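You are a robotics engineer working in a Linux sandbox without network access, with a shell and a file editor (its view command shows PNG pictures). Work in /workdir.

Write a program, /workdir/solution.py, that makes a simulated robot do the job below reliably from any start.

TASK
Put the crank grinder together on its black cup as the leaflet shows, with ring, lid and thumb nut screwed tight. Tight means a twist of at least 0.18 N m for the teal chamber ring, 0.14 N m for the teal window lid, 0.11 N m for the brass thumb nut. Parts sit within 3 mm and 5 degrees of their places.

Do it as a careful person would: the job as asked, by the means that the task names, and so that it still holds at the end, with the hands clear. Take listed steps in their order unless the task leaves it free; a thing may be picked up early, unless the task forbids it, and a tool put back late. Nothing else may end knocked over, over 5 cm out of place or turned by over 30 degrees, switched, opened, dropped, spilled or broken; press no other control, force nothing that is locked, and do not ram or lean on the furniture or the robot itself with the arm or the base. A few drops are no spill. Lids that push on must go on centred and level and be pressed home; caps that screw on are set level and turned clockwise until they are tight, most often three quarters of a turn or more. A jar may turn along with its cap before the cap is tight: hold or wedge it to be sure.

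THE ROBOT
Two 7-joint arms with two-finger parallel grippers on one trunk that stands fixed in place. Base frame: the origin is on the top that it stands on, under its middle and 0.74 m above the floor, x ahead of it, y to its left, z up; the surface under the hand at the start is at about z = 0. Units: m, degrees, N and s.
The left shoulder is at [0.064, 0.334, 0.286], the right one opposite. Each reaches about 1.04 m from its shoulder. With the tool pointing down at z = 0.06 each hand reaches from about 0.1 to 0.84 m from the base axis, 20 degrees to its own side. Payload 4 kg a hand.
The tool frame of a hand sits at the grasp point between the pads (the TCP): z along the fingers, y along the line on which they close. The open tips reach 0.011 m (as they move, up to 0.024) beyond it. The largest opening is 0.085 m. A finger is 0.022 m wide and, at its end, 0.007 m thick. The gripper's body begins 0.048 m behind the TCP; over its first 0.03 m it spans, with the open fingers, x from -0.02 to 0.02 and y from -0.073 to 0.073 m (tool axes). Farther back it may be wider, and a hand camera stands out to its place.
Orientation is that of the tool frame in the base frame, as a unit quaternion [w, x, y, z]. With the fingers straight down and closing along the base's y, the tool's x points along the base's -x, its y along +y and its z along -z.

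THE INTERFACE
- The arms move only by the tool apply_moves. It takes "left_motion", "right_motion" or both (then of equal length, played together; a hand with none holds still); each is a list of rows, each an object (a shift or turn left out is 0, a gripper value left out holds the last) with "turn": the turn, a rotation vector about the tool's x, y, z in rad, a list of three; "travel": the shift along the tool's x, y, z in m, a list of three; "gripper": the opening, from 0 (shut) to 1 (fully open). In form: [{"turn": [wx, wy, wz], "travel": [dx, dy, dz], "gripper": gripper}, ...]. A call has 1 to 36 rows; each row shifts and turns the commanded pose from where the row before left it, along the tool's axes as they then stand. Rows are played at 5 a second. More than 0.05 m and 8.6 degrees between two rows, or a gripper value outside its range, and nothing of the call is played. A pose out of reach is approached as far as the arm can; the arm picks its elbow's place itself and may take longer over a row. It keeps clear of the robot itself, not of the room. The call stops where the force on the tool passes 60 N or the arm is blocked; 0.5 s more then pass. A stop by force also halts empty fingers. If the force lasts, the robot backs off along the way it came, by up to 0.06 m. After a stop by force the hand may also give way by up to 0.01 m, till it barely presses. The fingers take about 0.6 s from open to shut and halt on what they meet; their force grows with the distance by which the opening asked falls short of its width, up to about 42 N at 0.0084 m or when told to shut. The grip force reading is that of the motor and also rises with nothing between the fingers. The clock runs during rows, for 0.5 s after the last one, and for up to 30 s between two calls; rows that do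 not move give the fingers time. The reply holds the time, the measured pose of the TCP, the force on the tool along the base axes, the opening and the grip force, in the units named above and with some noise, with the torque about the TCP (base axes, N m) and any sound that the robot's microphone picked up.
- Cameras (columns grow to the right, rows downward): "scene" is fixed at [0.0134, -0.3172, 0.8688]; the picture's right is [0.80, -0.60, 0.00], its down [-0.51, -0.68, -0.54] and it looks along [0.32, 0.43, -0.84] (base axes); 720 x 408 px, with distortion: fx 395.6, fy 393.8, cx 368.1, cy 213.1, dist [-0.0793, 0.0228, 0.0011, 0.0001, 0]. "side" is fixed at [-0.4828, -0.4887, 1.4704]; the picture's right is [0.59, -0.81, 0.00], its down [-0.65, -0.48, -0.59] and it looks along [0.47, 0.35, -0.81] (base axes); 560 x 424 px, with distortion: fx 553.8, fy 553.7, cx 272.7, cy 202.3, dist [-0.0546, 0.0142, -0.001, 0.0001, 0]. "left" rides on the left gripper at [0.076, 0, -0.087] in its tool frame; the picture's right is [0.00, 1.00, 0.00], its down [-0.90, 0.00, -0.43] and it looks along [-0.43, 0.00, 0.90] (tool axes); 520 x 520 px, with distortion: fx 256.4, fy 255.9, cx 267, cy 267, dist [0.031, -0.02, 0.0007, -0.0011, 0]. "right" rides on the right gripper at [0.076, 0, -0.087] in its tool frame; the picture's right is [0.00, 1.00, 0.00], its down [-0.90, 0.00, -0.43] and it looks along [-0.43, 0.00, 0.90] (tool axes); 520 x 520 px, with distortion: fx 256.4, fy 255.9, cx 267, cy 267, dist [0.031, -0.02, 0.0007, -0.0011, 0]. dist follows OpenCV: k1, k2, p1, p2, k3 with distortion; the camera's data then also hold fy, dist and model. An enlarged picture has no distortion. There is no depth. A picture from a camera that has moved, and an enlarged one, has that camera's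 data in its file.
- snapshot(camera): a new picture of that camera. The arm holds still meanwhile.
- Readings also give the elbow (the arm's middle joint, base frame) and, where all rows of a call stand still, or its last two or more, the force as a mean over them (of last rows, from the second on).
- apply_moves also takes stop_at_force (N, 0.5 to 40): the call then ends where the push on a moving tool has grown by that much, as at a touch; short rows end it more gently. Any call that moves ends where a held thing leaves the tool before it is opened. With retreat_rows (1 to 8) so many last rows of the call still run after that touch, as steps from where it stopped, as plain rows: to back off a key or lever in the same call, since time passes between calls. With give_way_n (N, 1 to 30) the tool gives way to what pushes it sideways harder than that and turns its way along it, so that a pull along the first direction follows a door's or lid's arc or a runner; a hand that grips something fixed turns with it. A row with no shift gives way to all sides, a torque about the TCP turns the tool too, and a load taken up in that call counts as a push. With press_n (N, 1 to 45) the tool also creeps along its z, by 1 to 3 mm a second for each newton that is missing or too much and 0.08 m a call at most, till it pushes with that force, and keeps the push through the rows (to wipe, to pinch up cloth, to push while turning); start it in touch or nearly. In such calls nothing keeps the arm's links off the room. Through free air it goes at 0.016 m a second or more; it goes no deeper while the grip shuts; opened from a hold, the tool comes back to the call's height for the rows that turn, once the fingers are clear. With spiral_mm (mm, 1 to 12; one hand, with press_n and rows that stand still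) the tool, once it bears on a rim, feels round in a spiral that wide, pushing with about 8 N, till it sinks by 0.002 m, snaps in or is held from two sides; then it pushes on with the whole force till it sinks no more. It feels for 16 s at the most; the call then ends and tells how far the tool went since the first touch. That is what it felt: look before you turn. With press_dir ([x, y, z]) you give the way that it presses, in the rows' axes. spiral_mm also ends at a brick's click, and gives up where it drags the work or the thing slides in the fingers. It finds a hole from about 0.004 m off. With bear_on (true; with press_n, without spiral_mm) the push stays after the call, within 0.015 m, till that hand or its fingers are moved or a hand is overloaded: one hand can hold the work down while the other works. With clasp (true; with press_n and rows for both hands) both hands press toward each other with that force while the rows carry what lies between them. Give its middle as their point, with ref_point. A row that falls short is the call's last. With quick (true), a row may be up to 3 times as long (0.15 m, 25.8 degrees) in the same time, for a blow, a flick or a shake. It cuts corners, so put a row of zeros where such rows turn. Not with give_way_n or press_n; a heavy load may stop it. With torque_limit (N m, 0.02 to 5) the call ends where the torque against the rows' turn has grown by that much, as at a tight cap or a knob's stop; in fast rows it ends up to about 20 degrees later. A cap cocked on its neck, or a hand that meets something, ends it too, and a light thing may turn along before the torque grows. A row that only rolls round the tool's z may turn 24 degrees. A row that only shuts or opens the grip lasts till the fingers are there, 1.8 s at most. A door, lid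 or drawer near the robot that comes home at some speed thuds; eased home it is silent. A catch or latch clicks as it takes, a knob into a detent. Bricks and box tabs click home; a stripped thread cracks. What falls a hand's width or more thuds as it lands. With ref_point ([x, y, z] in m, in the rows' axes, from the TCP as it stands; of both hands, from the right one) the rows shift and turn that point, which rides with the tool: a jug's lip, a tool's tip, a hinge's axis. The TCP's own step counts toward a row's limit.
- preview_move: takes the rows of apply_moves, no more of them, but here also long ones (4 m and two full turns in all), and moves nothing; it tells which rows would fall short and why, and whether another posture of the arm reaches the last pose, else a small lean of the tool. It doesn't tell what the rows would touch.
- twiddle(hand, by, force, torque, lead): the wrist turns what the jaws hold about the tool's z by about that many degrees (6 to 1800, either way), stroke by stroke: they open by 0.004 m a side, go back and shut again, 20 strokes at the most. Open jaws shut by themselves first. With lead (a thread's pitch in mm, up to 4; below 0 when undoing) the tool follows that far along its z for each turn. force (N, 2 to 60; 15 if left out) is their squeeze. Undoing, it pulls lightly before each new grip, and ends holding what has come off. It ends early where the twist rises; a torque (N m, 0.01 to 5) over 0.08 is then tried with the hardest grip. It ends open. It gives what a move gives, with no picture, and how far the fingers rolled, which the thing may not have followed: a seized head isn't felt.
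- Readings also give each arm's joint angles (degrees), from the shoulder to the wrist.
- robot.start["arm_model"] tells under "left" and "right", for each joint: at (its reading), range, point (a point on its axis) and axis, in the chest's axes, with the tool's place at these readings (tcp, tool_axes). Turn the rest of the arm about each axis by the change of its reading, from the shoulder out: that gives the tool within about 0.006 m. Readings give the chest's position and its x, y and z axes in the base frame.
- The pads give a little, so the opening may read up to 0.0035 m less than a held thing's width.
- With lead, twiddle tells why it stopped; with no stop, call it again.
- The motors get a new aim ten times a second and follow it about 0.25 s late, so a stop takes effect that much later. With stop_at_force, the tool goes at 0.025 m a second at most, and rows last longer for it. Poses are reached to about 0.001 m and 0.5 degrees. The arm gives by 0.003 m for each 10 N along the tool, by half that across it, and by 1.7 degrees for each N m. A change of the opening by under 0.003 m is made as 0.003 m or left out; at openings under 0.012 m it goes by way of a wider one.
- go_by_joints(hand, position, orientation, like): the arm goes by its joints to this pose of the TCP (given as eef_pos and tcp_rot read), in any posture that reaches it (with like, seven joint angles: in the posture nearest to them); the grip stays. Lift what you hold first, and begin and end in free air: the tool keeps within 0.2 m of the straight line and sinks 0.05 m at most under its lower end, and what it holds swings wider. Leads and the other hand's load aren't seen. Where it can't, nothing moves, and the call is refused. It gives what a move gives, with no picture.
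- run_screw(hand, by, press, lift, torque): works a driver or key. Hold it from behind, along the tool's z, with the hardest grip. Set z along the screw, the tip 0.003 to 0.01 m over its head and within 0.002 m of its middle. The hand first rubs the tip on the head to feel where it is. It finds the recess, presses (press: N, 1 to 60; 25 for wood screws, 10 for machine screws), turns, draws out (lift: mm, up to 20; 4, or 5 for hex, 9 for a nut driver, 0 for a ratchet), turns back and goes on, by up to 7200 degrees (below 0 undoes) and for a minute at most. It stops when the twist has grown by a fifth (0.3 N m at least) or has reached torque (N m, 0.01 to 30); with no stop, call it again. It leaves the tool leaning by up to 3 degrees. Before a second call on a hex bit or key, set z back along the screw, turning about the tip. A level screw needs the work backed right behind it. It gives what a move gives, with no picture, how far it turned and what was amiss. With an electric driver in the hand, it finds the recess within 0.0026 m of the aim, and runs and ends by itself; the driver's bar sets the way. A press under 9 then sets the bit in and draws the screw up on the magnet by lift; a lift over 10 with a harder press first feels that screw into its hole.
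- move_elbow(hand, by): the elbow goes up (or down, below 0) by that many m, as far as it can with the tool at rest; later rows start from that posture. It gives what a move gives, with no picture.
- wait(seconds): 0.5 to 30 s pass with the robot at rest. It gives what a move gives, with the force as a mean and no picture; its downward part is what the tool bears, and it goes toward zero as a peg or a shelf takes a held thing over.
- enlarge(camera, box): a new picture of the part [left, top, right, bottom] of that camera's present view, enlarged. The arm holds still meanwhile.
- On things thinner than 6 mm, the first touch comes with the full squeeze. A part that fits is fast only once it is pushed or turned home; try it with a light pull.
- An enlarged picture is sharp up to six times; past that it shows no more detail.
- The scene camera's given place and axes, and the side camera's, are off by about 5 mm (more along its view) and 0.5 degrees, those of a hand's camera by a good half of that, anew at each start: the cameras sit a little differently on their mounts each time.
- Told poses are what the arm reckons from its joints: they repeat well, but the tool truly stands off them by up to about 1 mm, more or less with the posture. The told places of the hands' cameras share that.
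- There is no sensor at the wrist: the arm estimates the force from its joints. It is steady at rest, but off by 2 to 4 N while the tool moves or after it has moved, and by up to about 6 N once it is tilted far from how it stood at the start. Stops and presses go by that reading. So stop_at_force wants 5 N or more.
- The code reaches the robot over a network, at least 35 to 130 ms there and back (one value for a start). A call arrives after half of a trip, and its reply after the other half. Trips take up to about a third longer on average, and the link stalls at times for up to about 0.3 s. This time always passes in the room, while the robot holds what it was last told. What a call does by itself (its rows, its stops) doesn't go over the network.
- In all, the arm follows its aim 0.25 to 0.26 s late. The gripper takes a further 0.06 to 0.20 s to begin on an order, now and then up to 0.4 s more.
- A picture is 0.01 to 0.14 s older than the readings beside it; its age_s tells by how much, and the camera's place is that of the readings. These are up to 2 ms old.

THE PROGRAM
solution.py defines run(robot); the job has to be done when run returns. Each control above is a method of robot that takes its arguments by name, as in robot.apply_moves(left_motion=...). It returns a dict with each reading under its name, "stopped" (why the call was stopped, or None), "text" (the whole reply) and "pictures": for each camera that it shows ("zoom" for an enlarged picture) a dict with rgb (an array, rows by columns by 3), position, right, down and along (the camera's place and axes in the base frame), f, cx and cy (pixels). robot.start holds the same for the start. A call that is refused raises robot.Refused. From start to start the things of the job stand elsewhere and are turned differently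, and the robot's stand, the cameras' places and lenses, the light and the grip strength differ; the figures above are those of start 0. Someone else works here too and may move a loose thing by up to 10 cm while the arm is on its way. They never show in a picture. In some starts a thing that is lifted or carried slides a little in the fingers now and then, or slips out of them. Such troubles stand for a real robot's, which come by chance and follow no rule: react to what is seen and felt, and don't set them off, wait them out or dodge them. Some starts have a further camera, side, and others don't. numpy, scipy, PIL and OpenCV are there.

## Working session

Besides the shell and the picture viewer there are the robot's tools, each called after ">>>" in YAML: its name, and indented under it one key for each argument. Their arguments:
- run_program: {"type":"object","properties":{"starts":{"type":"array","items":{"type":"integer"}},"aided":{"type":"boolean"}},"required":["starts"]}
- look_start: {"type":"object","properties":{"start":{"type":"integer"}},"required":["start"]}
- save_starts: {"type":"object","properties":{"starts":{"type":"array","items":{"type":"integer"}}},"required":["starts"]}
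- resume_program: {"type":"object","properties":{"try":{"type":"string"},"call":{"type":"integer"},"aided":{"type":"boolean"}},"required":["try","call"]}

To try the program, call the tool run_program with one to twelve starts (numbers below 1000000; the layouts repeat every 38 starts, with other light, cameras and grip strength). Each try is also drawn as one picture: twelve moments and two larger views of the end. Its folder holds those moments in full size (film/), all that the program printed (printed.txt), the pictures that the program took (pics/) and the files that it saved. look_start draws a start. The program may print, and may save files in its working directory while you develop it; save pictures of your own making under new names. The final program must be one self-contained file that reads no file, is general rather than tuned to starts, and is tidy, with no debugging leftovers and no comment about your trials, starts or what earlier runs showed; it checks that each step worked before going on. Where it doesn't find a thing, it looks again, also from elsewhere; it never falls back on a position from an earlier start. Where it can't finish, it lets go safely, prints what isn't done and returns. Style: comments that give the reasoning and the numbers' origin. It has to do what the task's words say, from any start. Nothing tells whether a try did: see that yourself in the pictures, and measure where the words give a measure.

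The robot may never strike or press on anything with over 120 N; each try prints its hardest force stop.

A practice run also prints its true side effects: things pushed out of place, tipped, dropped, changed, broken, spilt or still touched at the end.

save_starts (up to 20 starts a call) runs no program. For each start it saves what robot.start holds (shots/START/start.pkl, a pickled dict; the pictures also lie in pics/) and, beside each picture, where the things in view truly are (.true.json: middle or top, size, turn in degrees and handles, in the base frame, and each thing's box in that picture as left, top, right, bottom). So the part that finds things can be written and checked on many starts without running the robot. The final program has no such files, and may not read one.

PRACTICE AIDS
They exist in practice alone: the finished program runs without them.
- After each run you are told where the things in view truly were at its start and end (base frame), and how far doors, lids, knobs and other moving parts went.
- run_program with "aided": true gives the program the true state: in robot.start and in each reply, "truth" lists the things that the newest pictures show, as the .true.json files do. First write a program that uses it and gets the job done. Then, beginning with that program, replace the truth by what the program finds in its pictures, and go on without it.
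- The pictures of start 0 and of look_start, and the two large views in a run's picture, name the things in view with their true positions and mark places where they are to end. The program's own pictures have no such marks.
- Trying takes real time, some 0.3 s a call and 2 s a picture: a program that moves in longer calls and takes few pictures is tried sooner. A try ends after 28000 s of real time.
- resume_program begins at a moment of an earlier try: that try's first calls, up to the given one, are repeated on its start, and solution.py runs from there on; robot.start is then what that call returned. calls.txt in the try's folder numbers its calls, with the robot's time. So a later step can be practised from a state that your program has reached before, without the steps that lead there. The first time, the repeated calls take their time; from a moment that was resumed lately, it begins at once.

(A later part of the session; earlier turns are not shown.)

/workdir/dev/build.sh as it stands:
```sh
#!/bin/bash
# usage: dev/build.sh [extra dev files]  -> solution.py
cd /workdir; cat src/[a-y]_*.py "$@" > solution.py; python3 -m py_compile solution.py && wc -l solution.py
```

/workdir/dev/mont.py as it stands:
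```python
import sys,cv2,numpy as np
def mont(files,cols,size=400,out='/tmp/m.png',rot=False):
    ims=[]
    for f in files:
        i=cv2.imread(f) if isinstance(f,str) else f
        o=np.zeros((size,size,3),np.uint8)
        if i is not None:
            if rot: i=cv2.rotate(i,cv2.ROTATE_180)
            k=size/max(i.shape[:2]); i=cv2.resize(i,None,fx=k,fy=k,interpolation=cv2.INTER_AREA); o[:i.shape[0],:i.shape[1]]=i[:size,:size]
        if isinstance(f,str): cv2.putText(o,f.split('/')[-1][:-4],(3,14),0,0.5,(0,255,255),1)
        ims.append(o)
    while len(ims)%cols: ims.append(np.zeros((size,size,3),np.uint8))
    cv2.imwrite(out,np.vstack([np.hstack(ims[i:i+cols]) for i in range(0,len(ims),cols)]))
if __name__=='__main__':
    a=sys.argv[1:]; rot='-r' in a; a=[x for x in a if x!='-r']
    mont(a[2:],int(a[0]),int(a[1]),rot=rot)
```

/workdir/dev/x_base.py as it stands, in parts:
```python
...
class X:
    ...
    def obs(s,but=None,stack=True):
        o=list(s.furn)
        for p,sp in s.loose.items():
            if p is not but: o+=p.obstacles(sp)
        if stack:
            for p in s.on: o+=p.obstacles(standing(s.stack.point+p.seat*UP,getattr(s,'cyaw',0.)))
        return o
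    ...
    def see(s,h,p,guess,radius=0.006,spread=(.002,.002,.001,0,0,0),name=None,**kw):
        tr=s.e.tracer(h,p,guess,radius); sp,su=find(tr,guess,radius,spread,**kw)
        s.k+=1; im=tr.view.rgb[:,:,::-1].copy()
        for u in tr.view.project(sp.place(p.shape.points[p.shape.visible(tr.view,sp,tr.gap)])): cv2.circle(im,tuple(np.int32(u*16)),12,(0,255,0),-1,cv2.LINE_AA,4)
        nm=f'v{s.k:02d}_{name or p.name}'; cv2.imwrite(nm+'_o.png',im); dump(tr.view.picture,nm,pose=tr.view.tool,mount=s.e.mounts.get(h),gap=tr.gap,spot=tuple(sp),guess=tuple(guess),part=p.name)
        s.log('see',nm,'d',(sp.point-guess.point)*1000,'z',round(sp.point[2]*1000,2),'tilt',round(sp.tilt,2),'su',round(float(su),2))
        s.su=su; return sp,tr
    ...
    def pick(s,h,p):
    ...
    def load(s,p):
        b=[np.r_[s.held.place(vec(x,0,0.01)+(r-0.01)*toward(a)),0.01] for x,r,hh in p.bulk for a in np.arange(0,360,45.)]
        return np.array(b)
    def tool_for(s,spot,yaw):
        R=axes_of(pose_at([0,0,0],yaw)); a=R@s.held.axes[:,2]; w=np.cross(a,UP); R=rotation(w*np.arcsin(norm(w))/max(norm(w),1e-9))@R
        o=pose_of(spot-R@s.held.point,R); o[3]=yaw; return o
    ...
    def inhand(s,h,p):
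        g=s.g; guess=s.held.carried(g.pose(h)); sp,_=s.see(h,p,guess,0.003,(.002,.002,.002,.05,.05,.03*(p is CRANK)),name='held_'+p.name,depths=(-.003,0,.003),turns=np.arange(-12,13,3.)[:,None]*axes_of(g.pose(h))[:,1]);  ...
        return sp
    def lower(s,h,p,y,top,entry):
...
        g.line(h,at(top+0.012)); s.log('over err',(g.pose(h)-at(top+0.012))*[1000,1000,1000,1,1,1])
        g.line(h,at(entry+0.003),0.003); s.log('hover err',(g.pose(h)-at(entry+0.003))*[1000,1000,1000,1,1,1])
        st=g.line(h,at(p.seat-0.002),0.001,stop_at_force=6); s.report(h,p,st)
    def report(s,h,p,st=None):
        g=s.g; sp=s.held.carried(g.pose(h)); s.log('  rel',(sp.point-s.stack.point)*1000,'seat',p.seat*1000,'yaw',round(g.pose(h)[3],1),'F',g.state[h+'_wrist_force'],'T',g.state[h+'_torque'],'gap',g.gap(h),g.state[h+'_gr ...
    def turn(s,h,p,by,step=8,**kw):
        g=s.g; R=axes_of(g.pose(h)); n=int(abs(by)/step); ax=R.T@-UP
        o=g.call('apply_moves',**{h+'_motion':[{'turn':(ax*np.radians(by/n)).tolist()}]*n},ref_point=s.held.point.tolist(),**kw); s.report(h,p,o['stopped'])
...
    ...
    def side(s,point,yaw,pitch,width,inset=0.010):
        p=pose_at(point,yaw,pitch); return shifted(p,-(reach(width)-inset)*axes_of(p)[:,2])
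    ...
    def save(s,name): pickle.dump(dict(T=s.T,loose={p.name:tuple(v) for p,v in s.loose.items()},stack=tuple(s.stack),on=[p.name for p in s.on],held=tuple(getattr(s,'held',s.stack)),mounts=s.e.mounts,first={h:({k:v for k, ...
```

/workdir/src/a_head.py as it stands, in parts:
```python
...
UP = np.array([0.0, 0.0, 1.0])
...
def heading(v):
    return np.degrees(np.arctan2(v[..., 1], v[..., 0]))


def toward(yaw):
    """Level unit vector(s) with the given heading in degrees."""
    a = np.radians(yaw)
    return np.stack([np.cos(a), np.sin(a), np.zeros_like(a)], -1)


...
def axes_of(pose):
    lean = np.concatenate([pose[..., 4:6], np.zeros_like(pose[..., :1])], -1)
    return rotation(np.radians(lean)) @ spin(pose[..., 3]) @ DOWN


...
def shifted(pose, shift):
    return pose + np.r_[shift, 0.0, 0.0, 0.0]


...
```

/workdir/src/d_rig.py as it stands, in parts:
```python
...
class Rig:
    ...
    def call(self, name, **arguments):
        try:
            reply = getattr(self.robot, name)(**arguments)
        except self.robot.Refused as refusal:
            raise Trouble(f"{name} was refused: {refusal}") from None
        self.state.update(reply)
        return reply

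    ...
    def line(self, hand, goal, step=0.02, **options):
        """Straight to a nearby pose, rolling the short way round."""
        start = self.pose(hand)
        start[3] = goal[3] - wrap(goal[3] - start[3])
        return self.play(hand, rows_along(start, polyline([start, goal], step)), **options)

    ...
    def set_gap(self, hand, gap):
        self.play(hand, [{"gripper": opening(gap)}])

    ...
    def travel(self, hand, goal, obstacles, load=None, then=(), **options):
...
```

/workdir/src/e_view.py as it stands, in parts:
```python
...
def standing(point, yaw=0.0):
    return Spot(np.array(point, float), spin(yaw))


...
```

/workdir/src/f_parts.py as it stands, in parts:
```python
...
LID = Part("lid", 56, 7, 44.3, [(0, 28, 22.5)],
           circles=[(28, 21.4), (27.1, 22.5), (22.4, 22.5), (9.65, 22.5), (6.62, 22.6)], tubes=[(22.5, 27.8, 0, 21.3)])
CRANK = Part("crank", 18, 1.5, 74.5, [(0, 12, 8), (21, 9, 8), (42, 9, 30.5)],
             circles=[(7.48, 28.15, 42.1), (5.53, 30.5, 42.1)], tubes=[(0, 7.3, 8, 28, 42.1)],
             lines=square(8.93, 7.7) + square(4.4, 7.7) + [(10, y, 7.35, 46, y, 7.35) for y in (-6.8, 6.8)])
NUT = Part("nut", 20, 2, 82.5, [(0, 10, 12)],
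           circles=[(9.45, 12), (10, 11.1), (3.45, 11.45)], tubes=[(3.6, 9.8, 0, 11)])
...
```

```bash
cd /workdir && cat src/f_parts.py src/g_eyes.py dev/x_base.py dev/e7.py dev/aid.py
```

```text
# ---------------------------------------------------------------- the parts

def square(half, z):
    corners = [(half, half), (-half, half), (-half, -half), (half, -half)]
    return [(*a, z, *b, z) for a, b in zip(corners, corners[1:] + corners[:1])]


class Part:
    """Sizes in mm, measured on enlarged pictures. width: between the jaws; tip: height of the
    finger tips over the part's underside when it is held; seat: height of its underside in the
    finished grinder; bulk: upright drums (x, radius, height) that cover it."""

    def __init__(self, name, width, tip, seat, bulk, **edges):
        self.name, self.width, self.tip, self.seat = name, width * MM, tip * MM, seat * MM
        self.bulk = np.array(bulk) * MM
        self.radius, self.height = (self.bulk[:, 0] + self.bulk[:, 1]).max(), self.bulk[:, 2].max()
        self.shape = Shape(**edges)

    def obstacles(self, spot):
        return [drum(spot.place(vec(x, 0, 0)), radius, spot.point[2] + height) for x, radius, height in self.bulk]


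CUP = Part("cup", 56, 3, 0, [(0, 28, 21)],
           circles=[(28, 15.5), (21.97, 20.35), (22.8, 21.2), (24, 21.3), (24.9, 20.2)],
           tubes=[(22.1, 27.8, 0, 15.3), (22.1, 24.7, 0, 20.1)])
SCREEN = Part("screen", 49, 5.5, 17.2, [(0, 24.5, 12.4)],
              circles=[(24.55, 11.7), (23.8, 12.5), (18.42, 12)], tubes=[(18.5, 24.4, 4, 11.6)])
RING = Part("ring", 56, 12, 16.2, [(0, 28, 33)],
            circles=[(27.95, 27.5), (21.95, 32.3), (22.8, 33.1), (24, 33.2), (24.7, 32)],
            tubes=[(22.1, 27.8, 0, 27.3), (22.1, 24.6, 0, 31.9)])
PLATE = Part("plate", 49, 6, 45.3, [(0, 24.5, 16)],
             circles=[(24.55, 15.25), (22.28, 15.35), (22.9, 16.1), (23.85, 16.2), (1.5, 14.6)],
             tubes=[(22.4, 24.4, 4, 15.2)])
ROTOR = Part("rotor", 12, 14, 52.5, [(0, 21.5, 11), (0, 6, 41)],
             circles=[(21.55, 10.5), (6.05, 21.3), (2, 41.2), (3, 39.9)],
             tubes=[(0, 21.4, 7, 10.4), (0, 5.9, 0, 21.2), (0, 4.5, 0, 30), (0, 2.9, 0, 39.8)])
LID = Part("lid", 56, 7, 44.3, [(0, 28, 22.5)],
           circles=[(28, 21.4), (27.1, 22.5), (22.4, 22.5), (9.65, 22.5), (6.62, 22.6)], tubes=[(22.5, 27.8, 0, 21.3)])
CRANK = Part("crank", 18, 1.5, 74.5, [(0, 12, 8), (21, 9, 8), (42, 9, 30.5)],
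             circles=[(7.48, 28.15, 42.1), (5.53, 30.5, 42.1)], tubes=[(0, 7.3, 8, 28, 42.1)],
             lines=square(8.93, 7.7) + square(4.4, 7.7) + [(10, y, 7.35, 46, y, 7.35) for y in (-6.8, 6.8)])
NUT = Part("nut", 20, 2, 82.5, [(0, 10, 12)],
           circles=[(9.45, 12), (10, 11.1), (3.45, 11.45)], tubes=[(3.6, 9.8, 0, 11)])
# The order of the leaflet's eight steps.
ORDER = (CUP, SCREEN, RING, PLATE, ROTOR, LID, CRANK, NUT)
# The rotor's 8 mm square, which the crank's hole has to meet.
SHAFT = Shape(lines=square(4, 29.9) + square(4, 22), tubes=[(0, 3, 0, 40.5), (0, 3.9, 0, 29)])


# ---------------------------------------------------------------- measuring from close by

# How far a hand camera may sit off its told place (m) and turn (rad), in the tool's axes.
MOUNT_SPREAD = (0.003, 0.003, 0.006, 0.007, 0.007, 0.007)


class Eyes:
    """The hand cameras, with what has been learnt about how they sit on their hands."""

    def __init__(self, rig):
        self.rig = rig
        self.first = {hand: View(rig.robot.start["pictures"][hand], rig.pose(hand)) for hand in HANDS}
        self.mounts = {}

    def zoom(self, hand, point, half):
        """An enlarged picture of what lies within `half` of the point."""
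        first = self.first[hand]
        seen = standing(point).within(self.rig.pose(hand)).carried(first.tool).point
        # Enlarging more than six times shows no more detail.
        pixel, size = first.project(seen), max(half * first.scale(seen), first.size[0] / 12)
        if not first.shows(pixel):
            raise Trouble("the place is out of the camera's view")
        box = np.clip(np.r_[pixel - size, pixel + size], 0, np.tile(first.size, 2))
        picture = self.rig.call("enlarge", camera=hand, box=[int(v) for v in box])["pictures"]["zoom"]
        return View(picture, self.rig.pose(hand), self.mounts.get(hand))

    def tracer(self, hand, part, spot, margin):
        middle = spot.place(vec(part.bulk[:, 0].mean(), 0, 0.7 * part.height))
        half = part.radius - part.bulk[:, 0].mean() + 0.15 * part.height + margin + 0.004
        return Tracer(self.zoom(hand, middle, half), part.shape, self.rig.gap(hand))

    def calibrate(self, hand, tracers, spots, height=0.0):
        """Finds the camera's mount from views of one standing part from several sides. Each view
        may be off by 0.15 mm of its own, as the arm's readings are."""
        middle = standing(np.r_[np.mean([spot.point[:2] for spot in spots], 0), height], spots[0].yaw)

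        def arrange(x):
            for tracer in tracers:
                tracer.view.remount(x[:6])
            return [middle.moved(np.r_[np.r_[x[6:8], 0] + own, 0, 0, x[8]]) for own in x[9:].reshape(-1, 3)]

        spread = MOUNT_SPREAD + (0.005, 0.005, 0.02) + (0.00015,) * 3 * len(tracers)
        for width in (2, 2, 1.5):
            for tracer, spot in zip(tracers, spots):
                tracer.match(spot, width)
            x = solve(lambda x: np.concatenate([t.weights * t.misses(spot) for t, spot in zip(tracers, arrange(x))]), spread)
            spots = arrange(x)
        self.mounts[hand] = x[:6]
        return spots[0], min(tracer.support(spot) for tracer, spot in zip(tracers, spots))


def find(tracer, guess, radius, spread, depths=(0,), turns=((0, 0, 0),)):
    """The best fit within `radius` of the guess, tried at several depths along the line of sight
    and several turns (rotation vectors, degrees), and the share of its edges that the picture bears out."""
    sight = guess.point - tracer.view.origin
    starts = [guess.moved(np.r_[depth * sight / norm(sight), np.radians(turn)]) for depth in depths for turn in turns]
    found = sorted((tracer.search(start, radius) for start in starts), key=lambda pair: -pair[1])
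    fits = [refine(tracer, spot, spread) for spot, _ in found[:2]]
    return max(((spot, tracer.support(spot)) for spot in fits), key=lambda pair: pair[1])

PARTS={p.name:p for p in ORDER}
def true_spot(T,p):
    t=thing(T,p.name); return standing(np.array(t['centre'])*[1,1,0]-(0.0205*toward(t['yaw']) if p is CRANK else 0),t['yaw'])
class X:
    def __init__(s,robot,state=None):
        if 'arm_model' not in robot.start: robot.start['arm_model']=pickle.load(open('/workdir/shots/4/start.pkl','rb'))['arm_model']
        s.g=Rig(robot); s.robot=robot
        if state is None:
            s.e=Eyes(s.g); T=robot.start['truth']; s.T=T
            s.loose={p:true_spot(T,p) for p in ORDER}; s.stack=s.loose.pop(CUP); s.on=[CUP]
        else:
            d=pickle.load(open(state,'rb')); s.T=d['T']; s.e=Eyes.__new__(Eyes); s.e.rig=s.g; s.e.mounts=d['mounts']
            s.e.first={h:View(dict(p,rgb=np.zeros((520,520,3),np.uint8)),t) for h,(p,t) in d['first'].items()}
            s.loose={PARTS[n]:Spot(*v) for n,v in d['loose'].items()}; s.stack=Spot(*d['stack']); s.on=[PARTS[n] for n in d['on']]; s.held=Spot(*d['held'])
        s.furn=true_furniture(s.T); s.k=0
    def log(s,*a): print(f"[{s.g.state['time_s']:.1f}]",*a)
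    def obs(s,but=None,stack=True):
        o=list(s.furn)
        for p,sp in s.loose.items():
            if p is not but: o+=p.obstacles(sp)
        if stack:
            for p in s.on: o+=p.obstacles(standing(s.stack.point+p.seat*UP,getattr(s,'cyaw',0.)))
        return o
    def park(s,h):
        k=1 if h=='left' else -1
        s.g.travel(h,pose_at([0.42,0.56*k,0.34],30.*k),s.obs())
    def rank(s,h,poses,gap,obs,load=None):
        q=s.g.arms[h].upright(poses); sl=s.g.arms[h].slack(q).min(-1); cl=s.g.clearance(h,q,gap,obs,load,other=False).min(-1)
        return np.where((sl>3)&(cl>0.002),np.minimum(cl,0.012)*1000+np.minimum(sl,25)/5-np.abs(q[...,6]).max(-1)/100,-99)
    def see(s,h,p,guess,radius=0.006,spread=(.002,.002,.001,0,0,0),name=None,**kw):
        tr=s.e.tracer(h,p,guess,radius); sp,su=find(tr,guess,radius,spread,**kw)
        s.k+=1; im=tr.view.rgb[:,:,::-1].copy()
        for u in tr.view.project(sp.place(p.shape.points[p.shape.visible(tr.view,sp,tr.gap)])): cv2.circle(im,tuple(np.int32(u*16)),12,(0,255,0),-1,cv2.LINE_AA,4)
        nm=f'v{s.k:02d}_{name or p.name}'; cv2.imwrite(nm+'_o.png',im); dump(tr.view.picture,nm,pose=tr.view.tool,mount=s.e.mounts.get(h),gap=tr.gap,spot=tuple(sp),guess=tuple(guess),part=p.name)
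        s.log('see',nm,'d',(sp.point-guess.point)*1000,'z',round(sp.point[2]*1000,2),'tilt',round(sp.tilt,2),'su',round(float(su),2))
        s.su=su; return sp,tr
    def calib(s,h):
        g=s.g; trs=[];sps=[]; az=heading(s.stack.point-g.arms[h].shoulder); P=s.on[-1]; top=s.stack.point+(P.seat+P.height)*UP
        for dy,dz,off in ((-100,0.05,0),(0,0.045,0.07),(0,0.11,0),(100,0.05,0)):
            g.travel(h,pose_at(top+dz*UP-off*toward(az+dy),az+dy),s.obs())
            sp,tr=s.see(h,P,standing(s.stack.point+P.seat*UP),0.008,(.003,.003,.003,0,0,0),depths=np.arange(-0.014,0.0141,0.002)); trs.append(tr); sps.append(sp)
        sps[0]=standing(np.r_[sps[0].point[:2],sps[0].point[2]]); sp,su=s.e.calibrate(h,trs,sps,P.seat); s.stack=standing(sp.point*[1,1,0]); s.log('mount',h,s.e.mounts[h],su)
    def pick(s,h,p):
        g=s.g; sp=s.loose[p]; gap=min(p.width+0.018,FULL_GAP)
        yaws=sp.yaw+vec(0,180) if p is CRANK else np.arange(0,360,10.)
        grasp=lambda sp,y:pose_at(sp.point+(p.tip+reach(p.width))*UP,y)
        lift=p.height-p.tip+0.02
        poses=np.array([[shifted(grasp(sp,y),d*UP) for d in (0,lift)] for y in yaws]); sc=s.rank(h,poses,gap,s.obs(p)); i=sc.argmax(); y=yaws[i]
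        g.set_gap(h,FULL_GAP); g.travel(h,poses[i,1],s.obs(),then=[poses[i,0]])
        sp,_=s.see(h,p,sp,spread=(.002,.002,.001,0,0,.05*(p is CRANK)))
        if s.su<0.55:
            s.loose[p]=true_spot(g.call('snapshot',camera=h)['truth'],p); return s.pick(h,p)
        if p is CRANK: y=sp.yaw+180*i
        sp=standing(sp.point*[1,1,0],sp.yaw)
        g.set_gap(h,gap); g.line(h,shifted(grasp(sp,y),0.015*UP)); g.line(h,grasp(sp,y),0.005); s.log('grasp err',(g.pose(h)-grasp(sp,y))[:3]*1000); g.set_gap(h,SHUT); s.log('gap',g.gap(h),g.state[h+'_grip_force'])
        s.held=sp.within(g.pose(h)); del s.loose[p]; g.shift(h,0.045*UP,0.015)
    def load(s,p):
        b=[np.r_[s.held.place(vec(x,0,0.01)+(r-0.01)*toward(a)),0.01] for x,r,hh in p.bulk for a in np.arange(0,360,45.)]
        return np.array(b)
    def tool_for(s,spot,yaw):
        R=axes_of(pose_at([0,0,0],yaw)); a=R@s.held.axes[:,2]; w=np.cross(a,UP); R=rotation(w*np.arcsin(norm(w))/max(norm(w),1e-9))@R
        o=pose_of(spot-R@s.held.point,R); o[3]=yaw; return o
    def hover(s,h,p,below,yaw=None):
        g=s.g; top=max(q.seat+q.height for q in s.on)
        az=heading(s.stack.point-g.arms[h].shoulder); y=az if yaw is None else yaw
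        over=s.tool_for(s.stack.point+(top+0.012)*UP,y); look=shifted(over,-0.07*toward(y))
        g.travel(h,look,s.obs(),s.load(p),then=[over])
        sp,tr=s.see(h,below,standing(s.stack.point+below.seat*UP,getattr(s,'cyaw',0.)),name='stack_'+below.name); s.stack=standing(sp.point*[1,1,0])
        return y,top
    def inhand(s,h,p):
        g=s.g; guess=s.held.carried(g.pose(h)); sp,_=s.see(h,p,guess,0.003,(.002,.002,.002,.05,.05,.03*(p is CRANK)),name='held_'+p.name,depths=(-.003,0,.003),turns=np.arange(-12,13,3.)[:,None]*axes_of(g.pose(h))[:,1]); s.held=sp.within(g.pose(h)); s.log('held',s.held.point*1000)
        return sp
    def lower(s,h,p,y,top,entry):
        g=s.g; assert g.gap(h)>p.width-0.004; at=lambda z:s.tool_for(s.stack.point+z*UP,y)
        g.line(h,at(top+0.012)); s.log('over err',(g.pose(h)-at(top+0.012))*[1000,1000,1000,1,1,1])
        g.line(h,at(entry+0.003),0.003); s.log('hover err',(g.pose(h)-at(entry+0.003))*[1000,1000,1000,1,1,1])
        st=g.line(h,at(p.seat-0.002),0.001,stop_at_force=6); s.report(h,p,st)
    def report(s,h,p,st=None):
        g=s.g; sp=s.held.carried(g.pose(h)); s.log('  rel',(sp.point-s.stack.point)*1000,'seat',p.seat*1000,'yaw',round(g.pose(h)[3],1),'F',g.state[h+'_wrist_force'],'T',g.state[h+'_torque'],'gap',g.gap(h),g.state[h+'_grip_force'],(st or '')[:70],[(t['name'].split()[-1],t['yaw'],t['centre'][2]) for t in g.state.get('truth',[]) if t['name'].split()[-1] in ('cup',p.name) or p is NUT and 'crank' in t['name'] or p is LID and 'ring' in t['name'] or p is CRANK and 'rotor' in t['name']])
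    def turn(s,h,p,by,step=8,**kw):
        g=s.g; R=axes_of(g.pose(h)); n=int(abs(by)/step); ax=R.T@-UP
        o=g.call('apply_moves',**{h+'_motion':[{'turn':(ax*np.radians(by/n)).tolist()}]*n},ref_point=s.held.point.tolist(),**kw); s.report(h,p,o['stopped'])
        extra=[l for l in o['text'].split('\n') if not l.startswith(('left_','right_','chest','time'))]; extra=[l for l in extra if 'joints allow' not in l]; extra and print('     ',extra); return o['stopped']
    def regrip(s,h,p,z,back=280,tip=None):
        g=s.g; g.set_gap(h,p.width+0.014)
        if back: g.play(h,[{'turn':[0,0,-np.radians(20)]}]*int(back/20))
        sp,_=s.see(h,p,standing(np.r_[g.pose(h)[:2],z]),0.004)
        for i in range(2): g.line(h,pose_at(sp.point+((tip or p.tip)+reach(p.width))*UP,g.pose(h)[3]),0.003)
        g.set_gap(h,SHUT); s.held=sp.within(g.pose(h)); s.stack=standing(sp.point*[1,1,0]); s.report(h,p,'shut')
    def side(s,point,yaw,pitch,width,inset=0.010):
        p=pose_at(point,yaw,pitch); return shifted(p,-(reach(width)-inset)*axes_of(p)[:,2])
    def two(s,p,hz):
        g=s.g; res=[]; obs=s.obs(stack=False)
        grid=[(y,th,L) for y in np.arange(0,360,10.) for th in (80,90) for L in (0.03,0.045,0.06,0.08,0.11)]
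        grips=np.array([s.side(s.stack.point+(L+hz)*UP,y,th,0.056) for y,th,L in grid]); back=grips.copy(); back[:,:3]-=0.06*axes_of(grips)[:,:,2]
        for B in HANDS:
            A=OTHER[B]; sc=s.rank(B,np.stack([grips,back],1),FULL_GAP,obs); sc=sc-100*np.array(grid)[:,2]
            for i in np.argsort(-sc)[:40]:
                if sc[i]<-50: break
                y,th,L=grid[i]; ys=y+vec(-30,-15,0,15,30); P=np.array([[pose_at(s.stack.point+(L+p.seat+p.tip+reach(0.056))*UP,a+d) for d in (20,0,-20)] for a in ys])
                qa=g.arms[A].upright(P); qb=g.arms[B].upright(grips[i]); sa=s.rank(A,P,0.07,obs)
                ca,ra=g.arms[A].balls(qa[:,1],0.07); cb,rb=g.arms[B].balls(qb,FULL_GAP); mut=(norm(ca[:,-12:,None]-cb[-12:])-ra[-12:,None]-rb[-12:]).min((1,2))
                tot=sc[i]+sa+np.minimum(mut,0.25)*50; j=tot.argmax(); res.append((round(float(tot[j]),1),B,tuple(map(float,grid[i])),float(ys[j]),round(float(mut[j]),4),grips[i],back[i]))
        res.sort(key=lambda r:-r[0])
        for r in res[:5]: print(r[:5])
        return res[0]
    def shaft(s,tr,sp):
        t=Tracer(tr.view,SHAFT); ys=np.arange(0,90,1.); sc=np.array([(np.minimum(t.profiles(standing(sp.point,a),1)[3],0.15)**0.5).mean() for a in ys])
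        s.log('shaft',ys[sc.argmax()],round(sc.max(),3),round(np.median(sc),3),'true',thing(s.g.state['truth'],'rotor')['yaw']%90); return ys[sc.argmax()]
    def release(s,h,p,up=0.05):
        g=s.g; g.set_gap(h,min(p.width+0.018,FULL_GAP)); g.shift(h,up*UP,0.015); s.on.append(p); g.set_gap(h,FULL_GAP)
        sp,_=s.see(h,p,standing(s.stack.point+p.seat*UP,getattr(s,'cyaw',0.)),0.004,(.002,.002,.003,.03,.03,.03*(p is CRANK)),name='check_'+p.name,depths=np.arange(-0.008,0.0041,0.002))
    def save(s,name): pickle.dump(dict(T=s.T,loose={p.name:tuple(v) for p,v in s.loose.items()},stack=tuple(s.stack),on=[p.name for p in s.on],held=tuple(getattr(s,'held',s.stack)),mounts=s.e.mounts,first={h:({k:v for k,v in f.picture.items() if k!='rgb'},f.tool) for h,f in s.e.first.items()}),open(name,'wb'))
def run(robot):
    s=X(robot,'/workdir/runs/016_start4/st.pk'); g=s.g; h='right'; B='left'; phi=250.
    s.pick(h,CRANK); s.inhand(h,CRANK)
    rel=s.held.carried(g.pose(h)).yaw-g.pose(h)[3]; az=heading(s.stack.point-g.arms[h].shoulder)
    top=0.0935; y=az+wrap(phi+180-rel-az); print('rel',rel,'y',y,'az',az)
    over=s.tool_for(s.stack.point+(top+0.012)*UP,y)
    for side in (0.05,0):
        g.travel(h,shifted(over,-0.07*toward(y)+side*toward(y+90)),s.obs(),s.load(CRANK))
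        sp,tr=s.see(h,ROTOR,standing(s.stack.point+ROTOR.seat*UP)); a=s.shaft(tr,sp); s.see(h,LID,standing(s.stack.point+LID.seat*UP))
        if side: ya=a
    s.stack=standing(sp.point*[1,1,0]); s.inhand(h,CRANK); rel=s.held.carried(g.pose(h)).yaw-g.pose(h)[3]
    y=y+wrap(ya-(y+rel),90); s.lower(h,CRANK,y,top,0.0824); s.cyaw=y+rel
    s.save('st0.pk')
    s.turn(h,CRANK,wrap(y+rel-(phi+180)),step=4) if abs(wrap(y+rel-(phi+180)))>4 else 0
    s.cyaw=s.held.carried(g.pose(h)).yaw; s.release(h,CRANK); s.save('st.pk')

import pickle, time
np.set_printoptions(precision=4, suppress=True, linewidth=170)
def thing(T,n): return [t for t in T if n in t['name']][0]
NAMES=['cup','screen','ring','plate','rotor','lid','crank','nut']
def true_furniture(T):
    out=[]
    for t in T:
        c=np.array(t['centre'])
        if t['name']=='leaflet': out.append(easel(c*[1,1,0]-0.0965*toward(t['yaw']+90.),t['yaw']+90.))
        if 'carton' in t['name']: out.append(block(c,float(t['yaw']),t['size']))
    return out
def dump(pic,name,**extra):
    cv2.imwrite(name+'.png',pic['rgb'][:,:,::-1]); d={k:v for k,v in pic.items() if k!='rgb'}; d.update(extra); pickle.dump(d,open(name+'.pk','wb'))
```

>>> resume_program:
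  try: "016_start4"
  call: 290
  aided: true

```text
start 4: the program ran to its end; ended at 477 s after 27 calls; force stops 0; side effects: none; picture: runs/017_start4/film.png
truly, at the start (base frame, m): black catch cup middle [0.415, -0.105, 0.011], turned -65.0 degrees; gold sifting screen middle [0.531, 0.26, 0.006], turned -34.0 degrees; red toothed plate middle [0.439, -0.29, 0.008], turned -92.0 degrees; purple rotor middle [0.214, 0.134, 0.021], turned 147.0 degrees; grinder crank middle [0.42, 0.067, 0.015], turned 21.0 degrees; teal chamber ring middle [0.42, -0.008, 0.017], turned -93.0 degrees; teal window lid middle [0.436, 0.239, 0.011], turned -13.0 degrees; brass thumb nut middle [0.376, 0.167, 0.006], turned -44.0 degrees; stock carton middle [0.4, -0.47, 0.045], turned -87.0 degrees; leaflet middle [0.699, 0.03, 0.133], turned -90.0 degrees
truly, at the end (base frame, m): black catch cup middle [0.42, -0.109, 0.011], turned 21.0 degrees; red toothed plate middle [0.42, -0.109, 0.053], turned 143.0 degrees; purple rotor middle [0.421, -0.109, 0.073], turned -26.0 degrees; grinder crank middle [0.43, -0.089, 0.087], turned 64.0 degrees; teal chamber ring middle [0.42, -0.109, 0.033], turned 119.0 degrees; teal window lid middle [0.42, -0.109, 0.056], turned -58.0 degrees; brass thumb nut middle [0.376, 0.167, 0.006], turned -44.0 degrees; stock carton middle [0.4, 0.53, 0.045], turned -93.0 degrees; leaflet middle [0.699, 0.03, 0.133], turned -90.0 degrees; stock carton middle [0.4, -0.47, 0.045], turned -87.0 degrees
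[452.1] see v01_crank d [ 0.9374 -0.7546  0.3064] z 0.31 tilt 0.0 su 0.95
[456.9] grasp err [-0.099  -0.5989 -1.3994]
[458.1] gap 0.0179 25.8
[459.4] see v02_held_crank d [-0.6169 -0.3186 -0.5126] z 44.29 tilt 0.77 su 0.94
[459.4] held [-0.798  -0.1596 26.0213]
rel 0.4873641510881228 y 69.5126358489119 az 31.694404020031545
[462.5] see v03_rotor d [ 0.5567 -1.3095 -1.5334] z 50.97 tilt 0.0 su 0.76
[462.5] shaft 56.0 0.331 0.238 true 55.0
[462.5] see v04_lid d [ 0.3372 -1.1007  0.3478] z 44.65 tilt 0.0 su 0.85
[464.2] see v05_rotor d [ 0.1889 -1.1472 -2.6275] z 49.87 tilt 0.0 su 0.92
[464.2] shaft 57.0 0.313 0.23 true 55.0
[464.2] see v06_lid d [ 0.4306 -1.0788  0.3042] z 44.6 tilt 0.0 su 0.9
[464.2] see v07_held_crank d [0.1173 0.1927 0.2729] z 105.15 tilt 1.23 su 0.88
[464.2] held [-0.5758 -0.1157 25.7492]
[466.3] over err [-1.0098  1.4652 -0.045   0.294  -0.3055  0.1492]
[468.3] hover err [ 0.1902 -1.0348 -0.545   0.0379  0.2082  0.1605]
[472.0]   rel [ 0.7184  0.6585 74.0558] seat 74.5 yaw 55.5 F [1.2, -0.1, -0.8] T [-0.02, 0.19, 0.03] gap 0.0179 26.4 stopped in row 13 (right hand): the force on the tool changed by as mu [('cup', 21.0, 0.011), ('rotor', -34.0, 0.073), ('crank', 56.0, 0.089)]
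[473.2]   rel [ 0.6756  0.1456 74.055 ] seat 74.5 yaw 69.6 F [0.9, -2.1, -1.8] T [0.34, 0.1, 0.01] gap 0.0179 26.1  [('cup', 21.0, 0.011), ('rotor', -25.0, 0.073), ('crank', 70.0, 0.089)]
[477.2] see v08_check_crank d [1.4636 1.3321 2.5707] z 77.07 tilt 4.29 su 0.52
```

```bash
cd /workdir && ls runs runs/017_start4 && cat runs/017_start4/calls.txt | tail -30 && python3 dev/mont.py 4 380 runs/017_start4/v0*_o.png
```

```text
runs:
003_start0
004_start0
005_start0
006_start0
007_start0
008_start18
008_start4
008_start9
009_start4
010_start4
011_start4
012_start4
013_start4
014_start4
015_start4
016_start4
017_start4

runs/017_start4:
calls.txt
film
film.png
pics
printed.txt
solution.py
st.pk
st0.pk
v01_crank.pk
v01_crank.png
v01_crank_o.png
v02_held_crank.pk
v02_held_crank.png
v02_held_crank_o.png
v03_rotor.pk
v03_rotor.png
v03_rotor_o.png
v04_lid.pk
v04_lid.png
v04_lid_o.png
v05_rotor.pk
v05_rotor.png
v05_rotor_o.png
v06_lid.pk
v06_lid.png
v06_lid_o.png
v07_held_crank.pk
v07_held_crank.png
v07_held_crank_o.png
v08_check_crank.pk
v08_check_crank.png
v08_check_crank_o.png
288 439.0 s apply_moves
289 439.2 s preview_move
290 445.4 s apply_moves
291 447.2 s apply_moves
292 447.4 s preview_move
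293 452.1 s apply_moves
294 452.2 s enlarge
295 454.5 s apply_moves
296 455.5 s apply_moves
297 456.9 s apply_moves
298 458.1 s apply_moves
299 459.4 s apply_moves
300 459.5 s enlarge
301 459.9 s preview_move
302 462.5 s apply_moves
303 462.6 s enlarge
304 462.8 s enlarge
305 463.1 s preview_move
306 464.2 s apply_moves
307 464.3 s enlarge
308 464.6 s enlarge
309 464.7 s enlarge
310 466.3 s apply_moves
311 468.3 s apply_moves
312 472.0 s apply_moves
313 473.2 s apply_moves
314 474.2 s apply_moves
315 475.6 s apply_moves
316 477.2 s apply_moves
317 477.3 s enlarge
```

View /tmp/m.png

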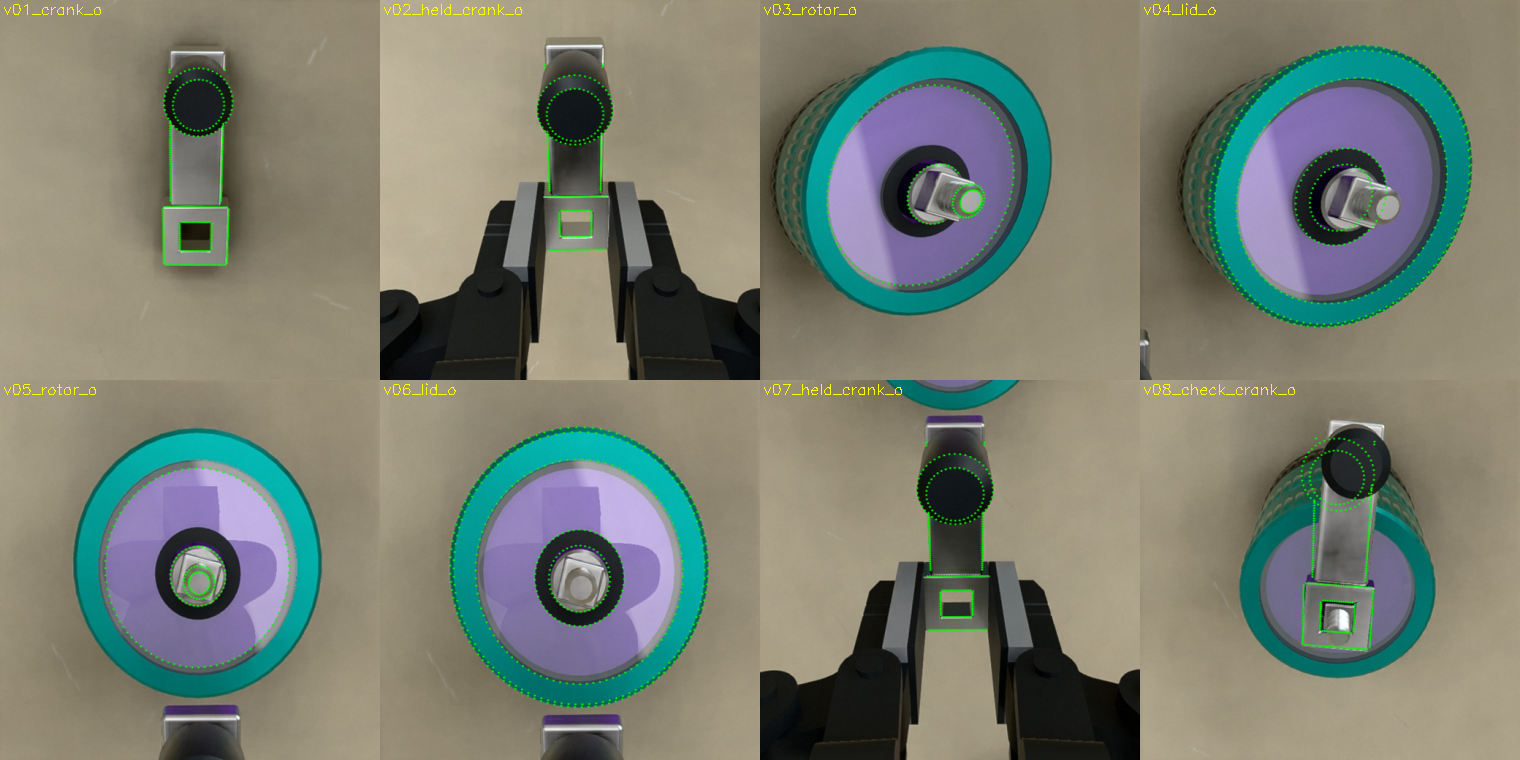

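View /workdir/runs/017_start4/film.png

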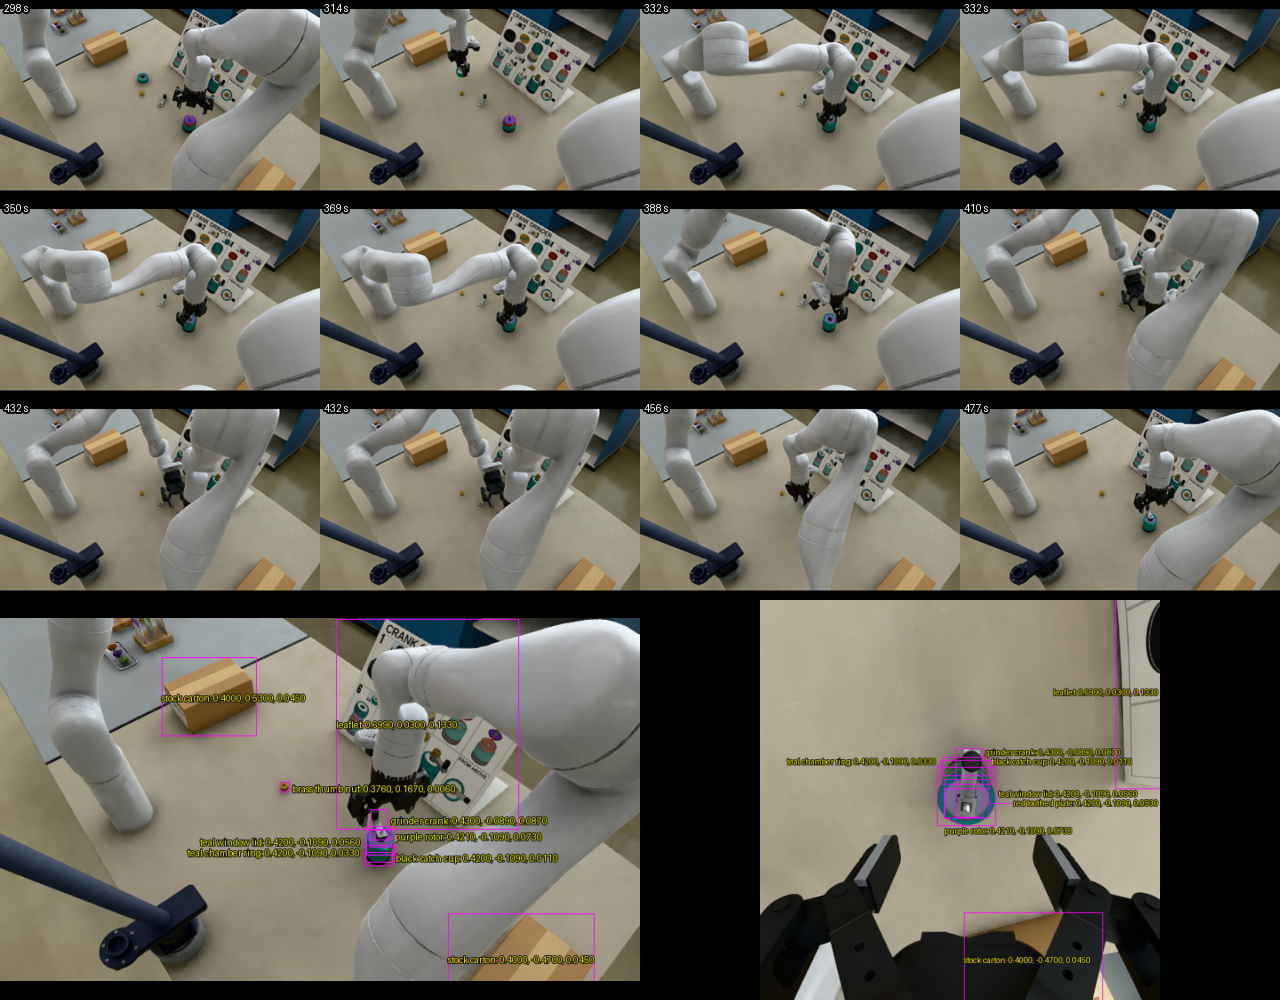

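```bash
cd /workdir
cat > dev/e8.py <<'E'
def run(robot):
    s=X(robot,'/workdir/runs/017_start4/st.pk'); g=s.g; h='right'; B='left'; s.cyaw=64.
    s.pick(h,NUT); s.inhand(h,NUT)
    az=heading(s.stack.point-g.arms[h].shoulder); top=0.105; y=az+100
    over=s.tool_for(s.stack.point+(top+0.012)*UP,y)
    g.travel(h,shifted(over,-0.07*toward(y)),s.obs(),s.load(NUT))
    sp,tr=s.see(h,LID,standing(s.stack.point+LID.seat*UP)); s.stack=standing(sp.point*[1,1,0])
    ax=toward(s.cyaw+90)
    sp,tr=s.see(h,CRANK,standing(s.stack.point+CRANK.seat*UP,s.cyaw),0.003,(.002,.002,.001,.05,.05,.05),turns=[a*UP+b*ax for a in range(-12,13,3) for b in (0,3,6)]); s.cyaw=sp.yaw
    s.inhand(h,NUT)
    s.lower(h,NUT,y,top,0.0937)
    knob=s.stack.point+0.0421*toward(s.cyaw)+0.0945*UP
    grip=s.side(knob,s.cyaw+180,85,0.019,0.010); back=shifted(grip,-0.05*axes_of(grip)[:,2])
    g.set_gap(B,0.04); g.travel(B,back,s.obs(),then=[grip]); g.line(B,grip,0.008); g.set_gap(B,0.019); g.call('snapshot',camera=B); s.report(h,NUT,'caged')
    s.save('st0.pk')
    for k in range(3):
        s.turn(h,NUT,80,step=8,torque_limit=0.3)
    g.call('snapshot',camera=B); s.save('st.pk')
E
dev/build.sh dev/aid.py dev/x_base.py dev/e8.py
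```

```text
847 solution.py
```

>>> resume_program:
  try: "017_start4"
  call: 317
  aided: true

```text
start 4: the program ran to its end; ended at 521 s after 28 calls; force stops 0; side effects: gr crank is still touched; gr nut is still touched; picture: runs/018_start4/film.png
truly, at the start (base frame, m): black catch cup middle [0.415, -0.105, 0.011], turned -65.0 degrees; gold sifting screen middle [0.531, 0.26, 0.006], turned -34.0 degrees; red toothed plate middle [0.439, -0.29, 0.008], turned -92.0 degrees; purple rotor middle [0.214, 0.134, 0.021], turned 147.0 degrees; grinder crank middle [0.42, 0.067, 0.015], turned 21.0 degrees; teal chamber ring middle [0.42, -0.008, 0.017], turned -93.0 degrees; teal window lid middle [0.436, 0.239, 0.011], turned -13.0 degrees; brass thumb nut middle [0.376, 0.167, 0.006], turned -44.0 degrees; stock carton middle [0.4, -0.47, 0.045], turned -87.0 degrees; leaflet middle [0.699, 0.03, 0.133], turned -90.0 degrees
truly, at the end (base frame, m): black catch cup middle [0.42, -0.108, 0.011], turned 21.0 degrees; red toothed plate middle [0.421, -0.108, 0.053], turned 142.0 degrees; purple rotor middle [0.42, -0.108, 0.073], turned -35.0 degrees; grinder crank middle [0.43, -0.09, 0.09], turned 61.0 degrees; teal chamber ring middle [0.42, -0.108, 0.033], turned 119.0 degrees; teal window lid middle [0.42, -0.108, 0.056], turned -58.0 degrees; brass thumb nut middle [0.42, -0.108, 0.094], turned 147.0 degrees; leaflet middle [0.699, 0.03, 0.133], turned -90.0 degrees; stock carton middle [0.4, -0.47, 0.045], turned -87.0 degrees
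[481.6] see v01_nut d [ 0.1481 -1.155  -0.1847] z -0.18 tilt 0.0 su 0.87
[485.6] grasp err [0.2519 0.155  0.0686]
[486.8] gap 0.0192 26.1
[488.1] see v02_held_nut d [ 0.3457  0.1641 -0.003 ] z 45.6 tilt 0.58 su 0.89
[488.1] held [ 0.1106  0.0119 26.303 ]
[493.7] see v03_lid d [0.1936 0.257  0.3048] z 44.6 tilt 0.0 su 0.63
[493.7] see v04_crank d [ 0.0824 -0.3758  0.0991] z 74.6 tilt 7.48 su 0.96
[493.7] see v05_held_nut d [0.2838 0.2097 1.2598] z 117.16 tilt 0.57 su 0.86
[493.7] held [ 0.0735  0.3497 25.0396]
[495.9] over err [ 0.9415 -0.353   0.6599  0.2938  0.0857  0.1972]
[497.9] hover err [-0.2585  0.047  -0.2401 -0.1138 -0.1607 -0.0661]
[500.6]   rel [-0.229   0.2764 89.2608] seat 82.5 yaw 131.4 F [0.2, -1.5, -0.3] T [0.26, 0.12, 0.04] gap 0.0192 26.2 stopped in row 10 (right hand): the force on the tool changed by as mu [('cup', 21.0, 0.011), ('crank', 64.0, 0.087), ('nut', 27.0, 0.094)]
[511.7]   rel [-0.029   0.2764 89.2608] seat 82.5 yaw 131.4 F [0.5, -1.5, -0.2] T [0.29, 0.12, 0.02] gap 0.0192 25.8 caged [('cup', 21.0, 0.011), ('crank', 64.0, 0.087), ('nut', 27.0, 0.094)]
[514.4]   rel [-0.3821  0.1131 88.9596] seat 82.5 yaw 51.4 F [0.2, -1.2, -1.5] T [0.31, 0.05, 0.0] gap 0.0192 25.4  [('cup', 21.0, 0.011), ('crank', 59.0, 0.088), ('nut', -53.0, 0.094)]
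[517.0]   rel [-0.7737  0.5841 88.9597] seat 82.5 yaw -28.7 F [1.4, -0.1, -1.5] T [-0.01, 0.31, -0.16] gap 0.0192 25.6  [('cup', 21.0, 0.011), ('crank', 59.0, 0.089), ('nut', -133.0, 0.094)]
[520.8]   rel [-0.164  -0.3075 89.4583] seat 82.5 yaw -108.8 F [1.8, -1.9, -0.9] T [0.39, 0.32, -0.15] gap 0.0192 25.8  [('cup', 21.0, 0.011), ('crank', 61.0, 0.09), ('nut', 147.0, 0.094)]
```

```bash
cd /workdir && ls runs/018_start4/pics | tail; tail -12 runs/018_start4/calls.txt; python3 dev/mont.py 4 400 runs/018_start4/v0[2345]*_o.png $(ls runs/018_start4/pics/*left.png | tail -4)
```

```text
384_zoom.json
384_zoom.png
385_zoom.json
385_zoom.png
386_zoom.json
386_zoom.png
395_left.json
395_left.png
400_left.json
400_left.png
334 497.9 s apply_moves
335 500.6 s apply_moves
336 501.8 s apply_moves
337 502.0 s preview_move
338 508.4 s apply_moves
339 510.4 s apply_moves
340 511.7 s apply_moves
341 511.8 s snapshot
342 514.4 s apply_moves
343 517.0 s apply_moves
344 520.8 s apply_moves
345 520.9 s snapshot
```

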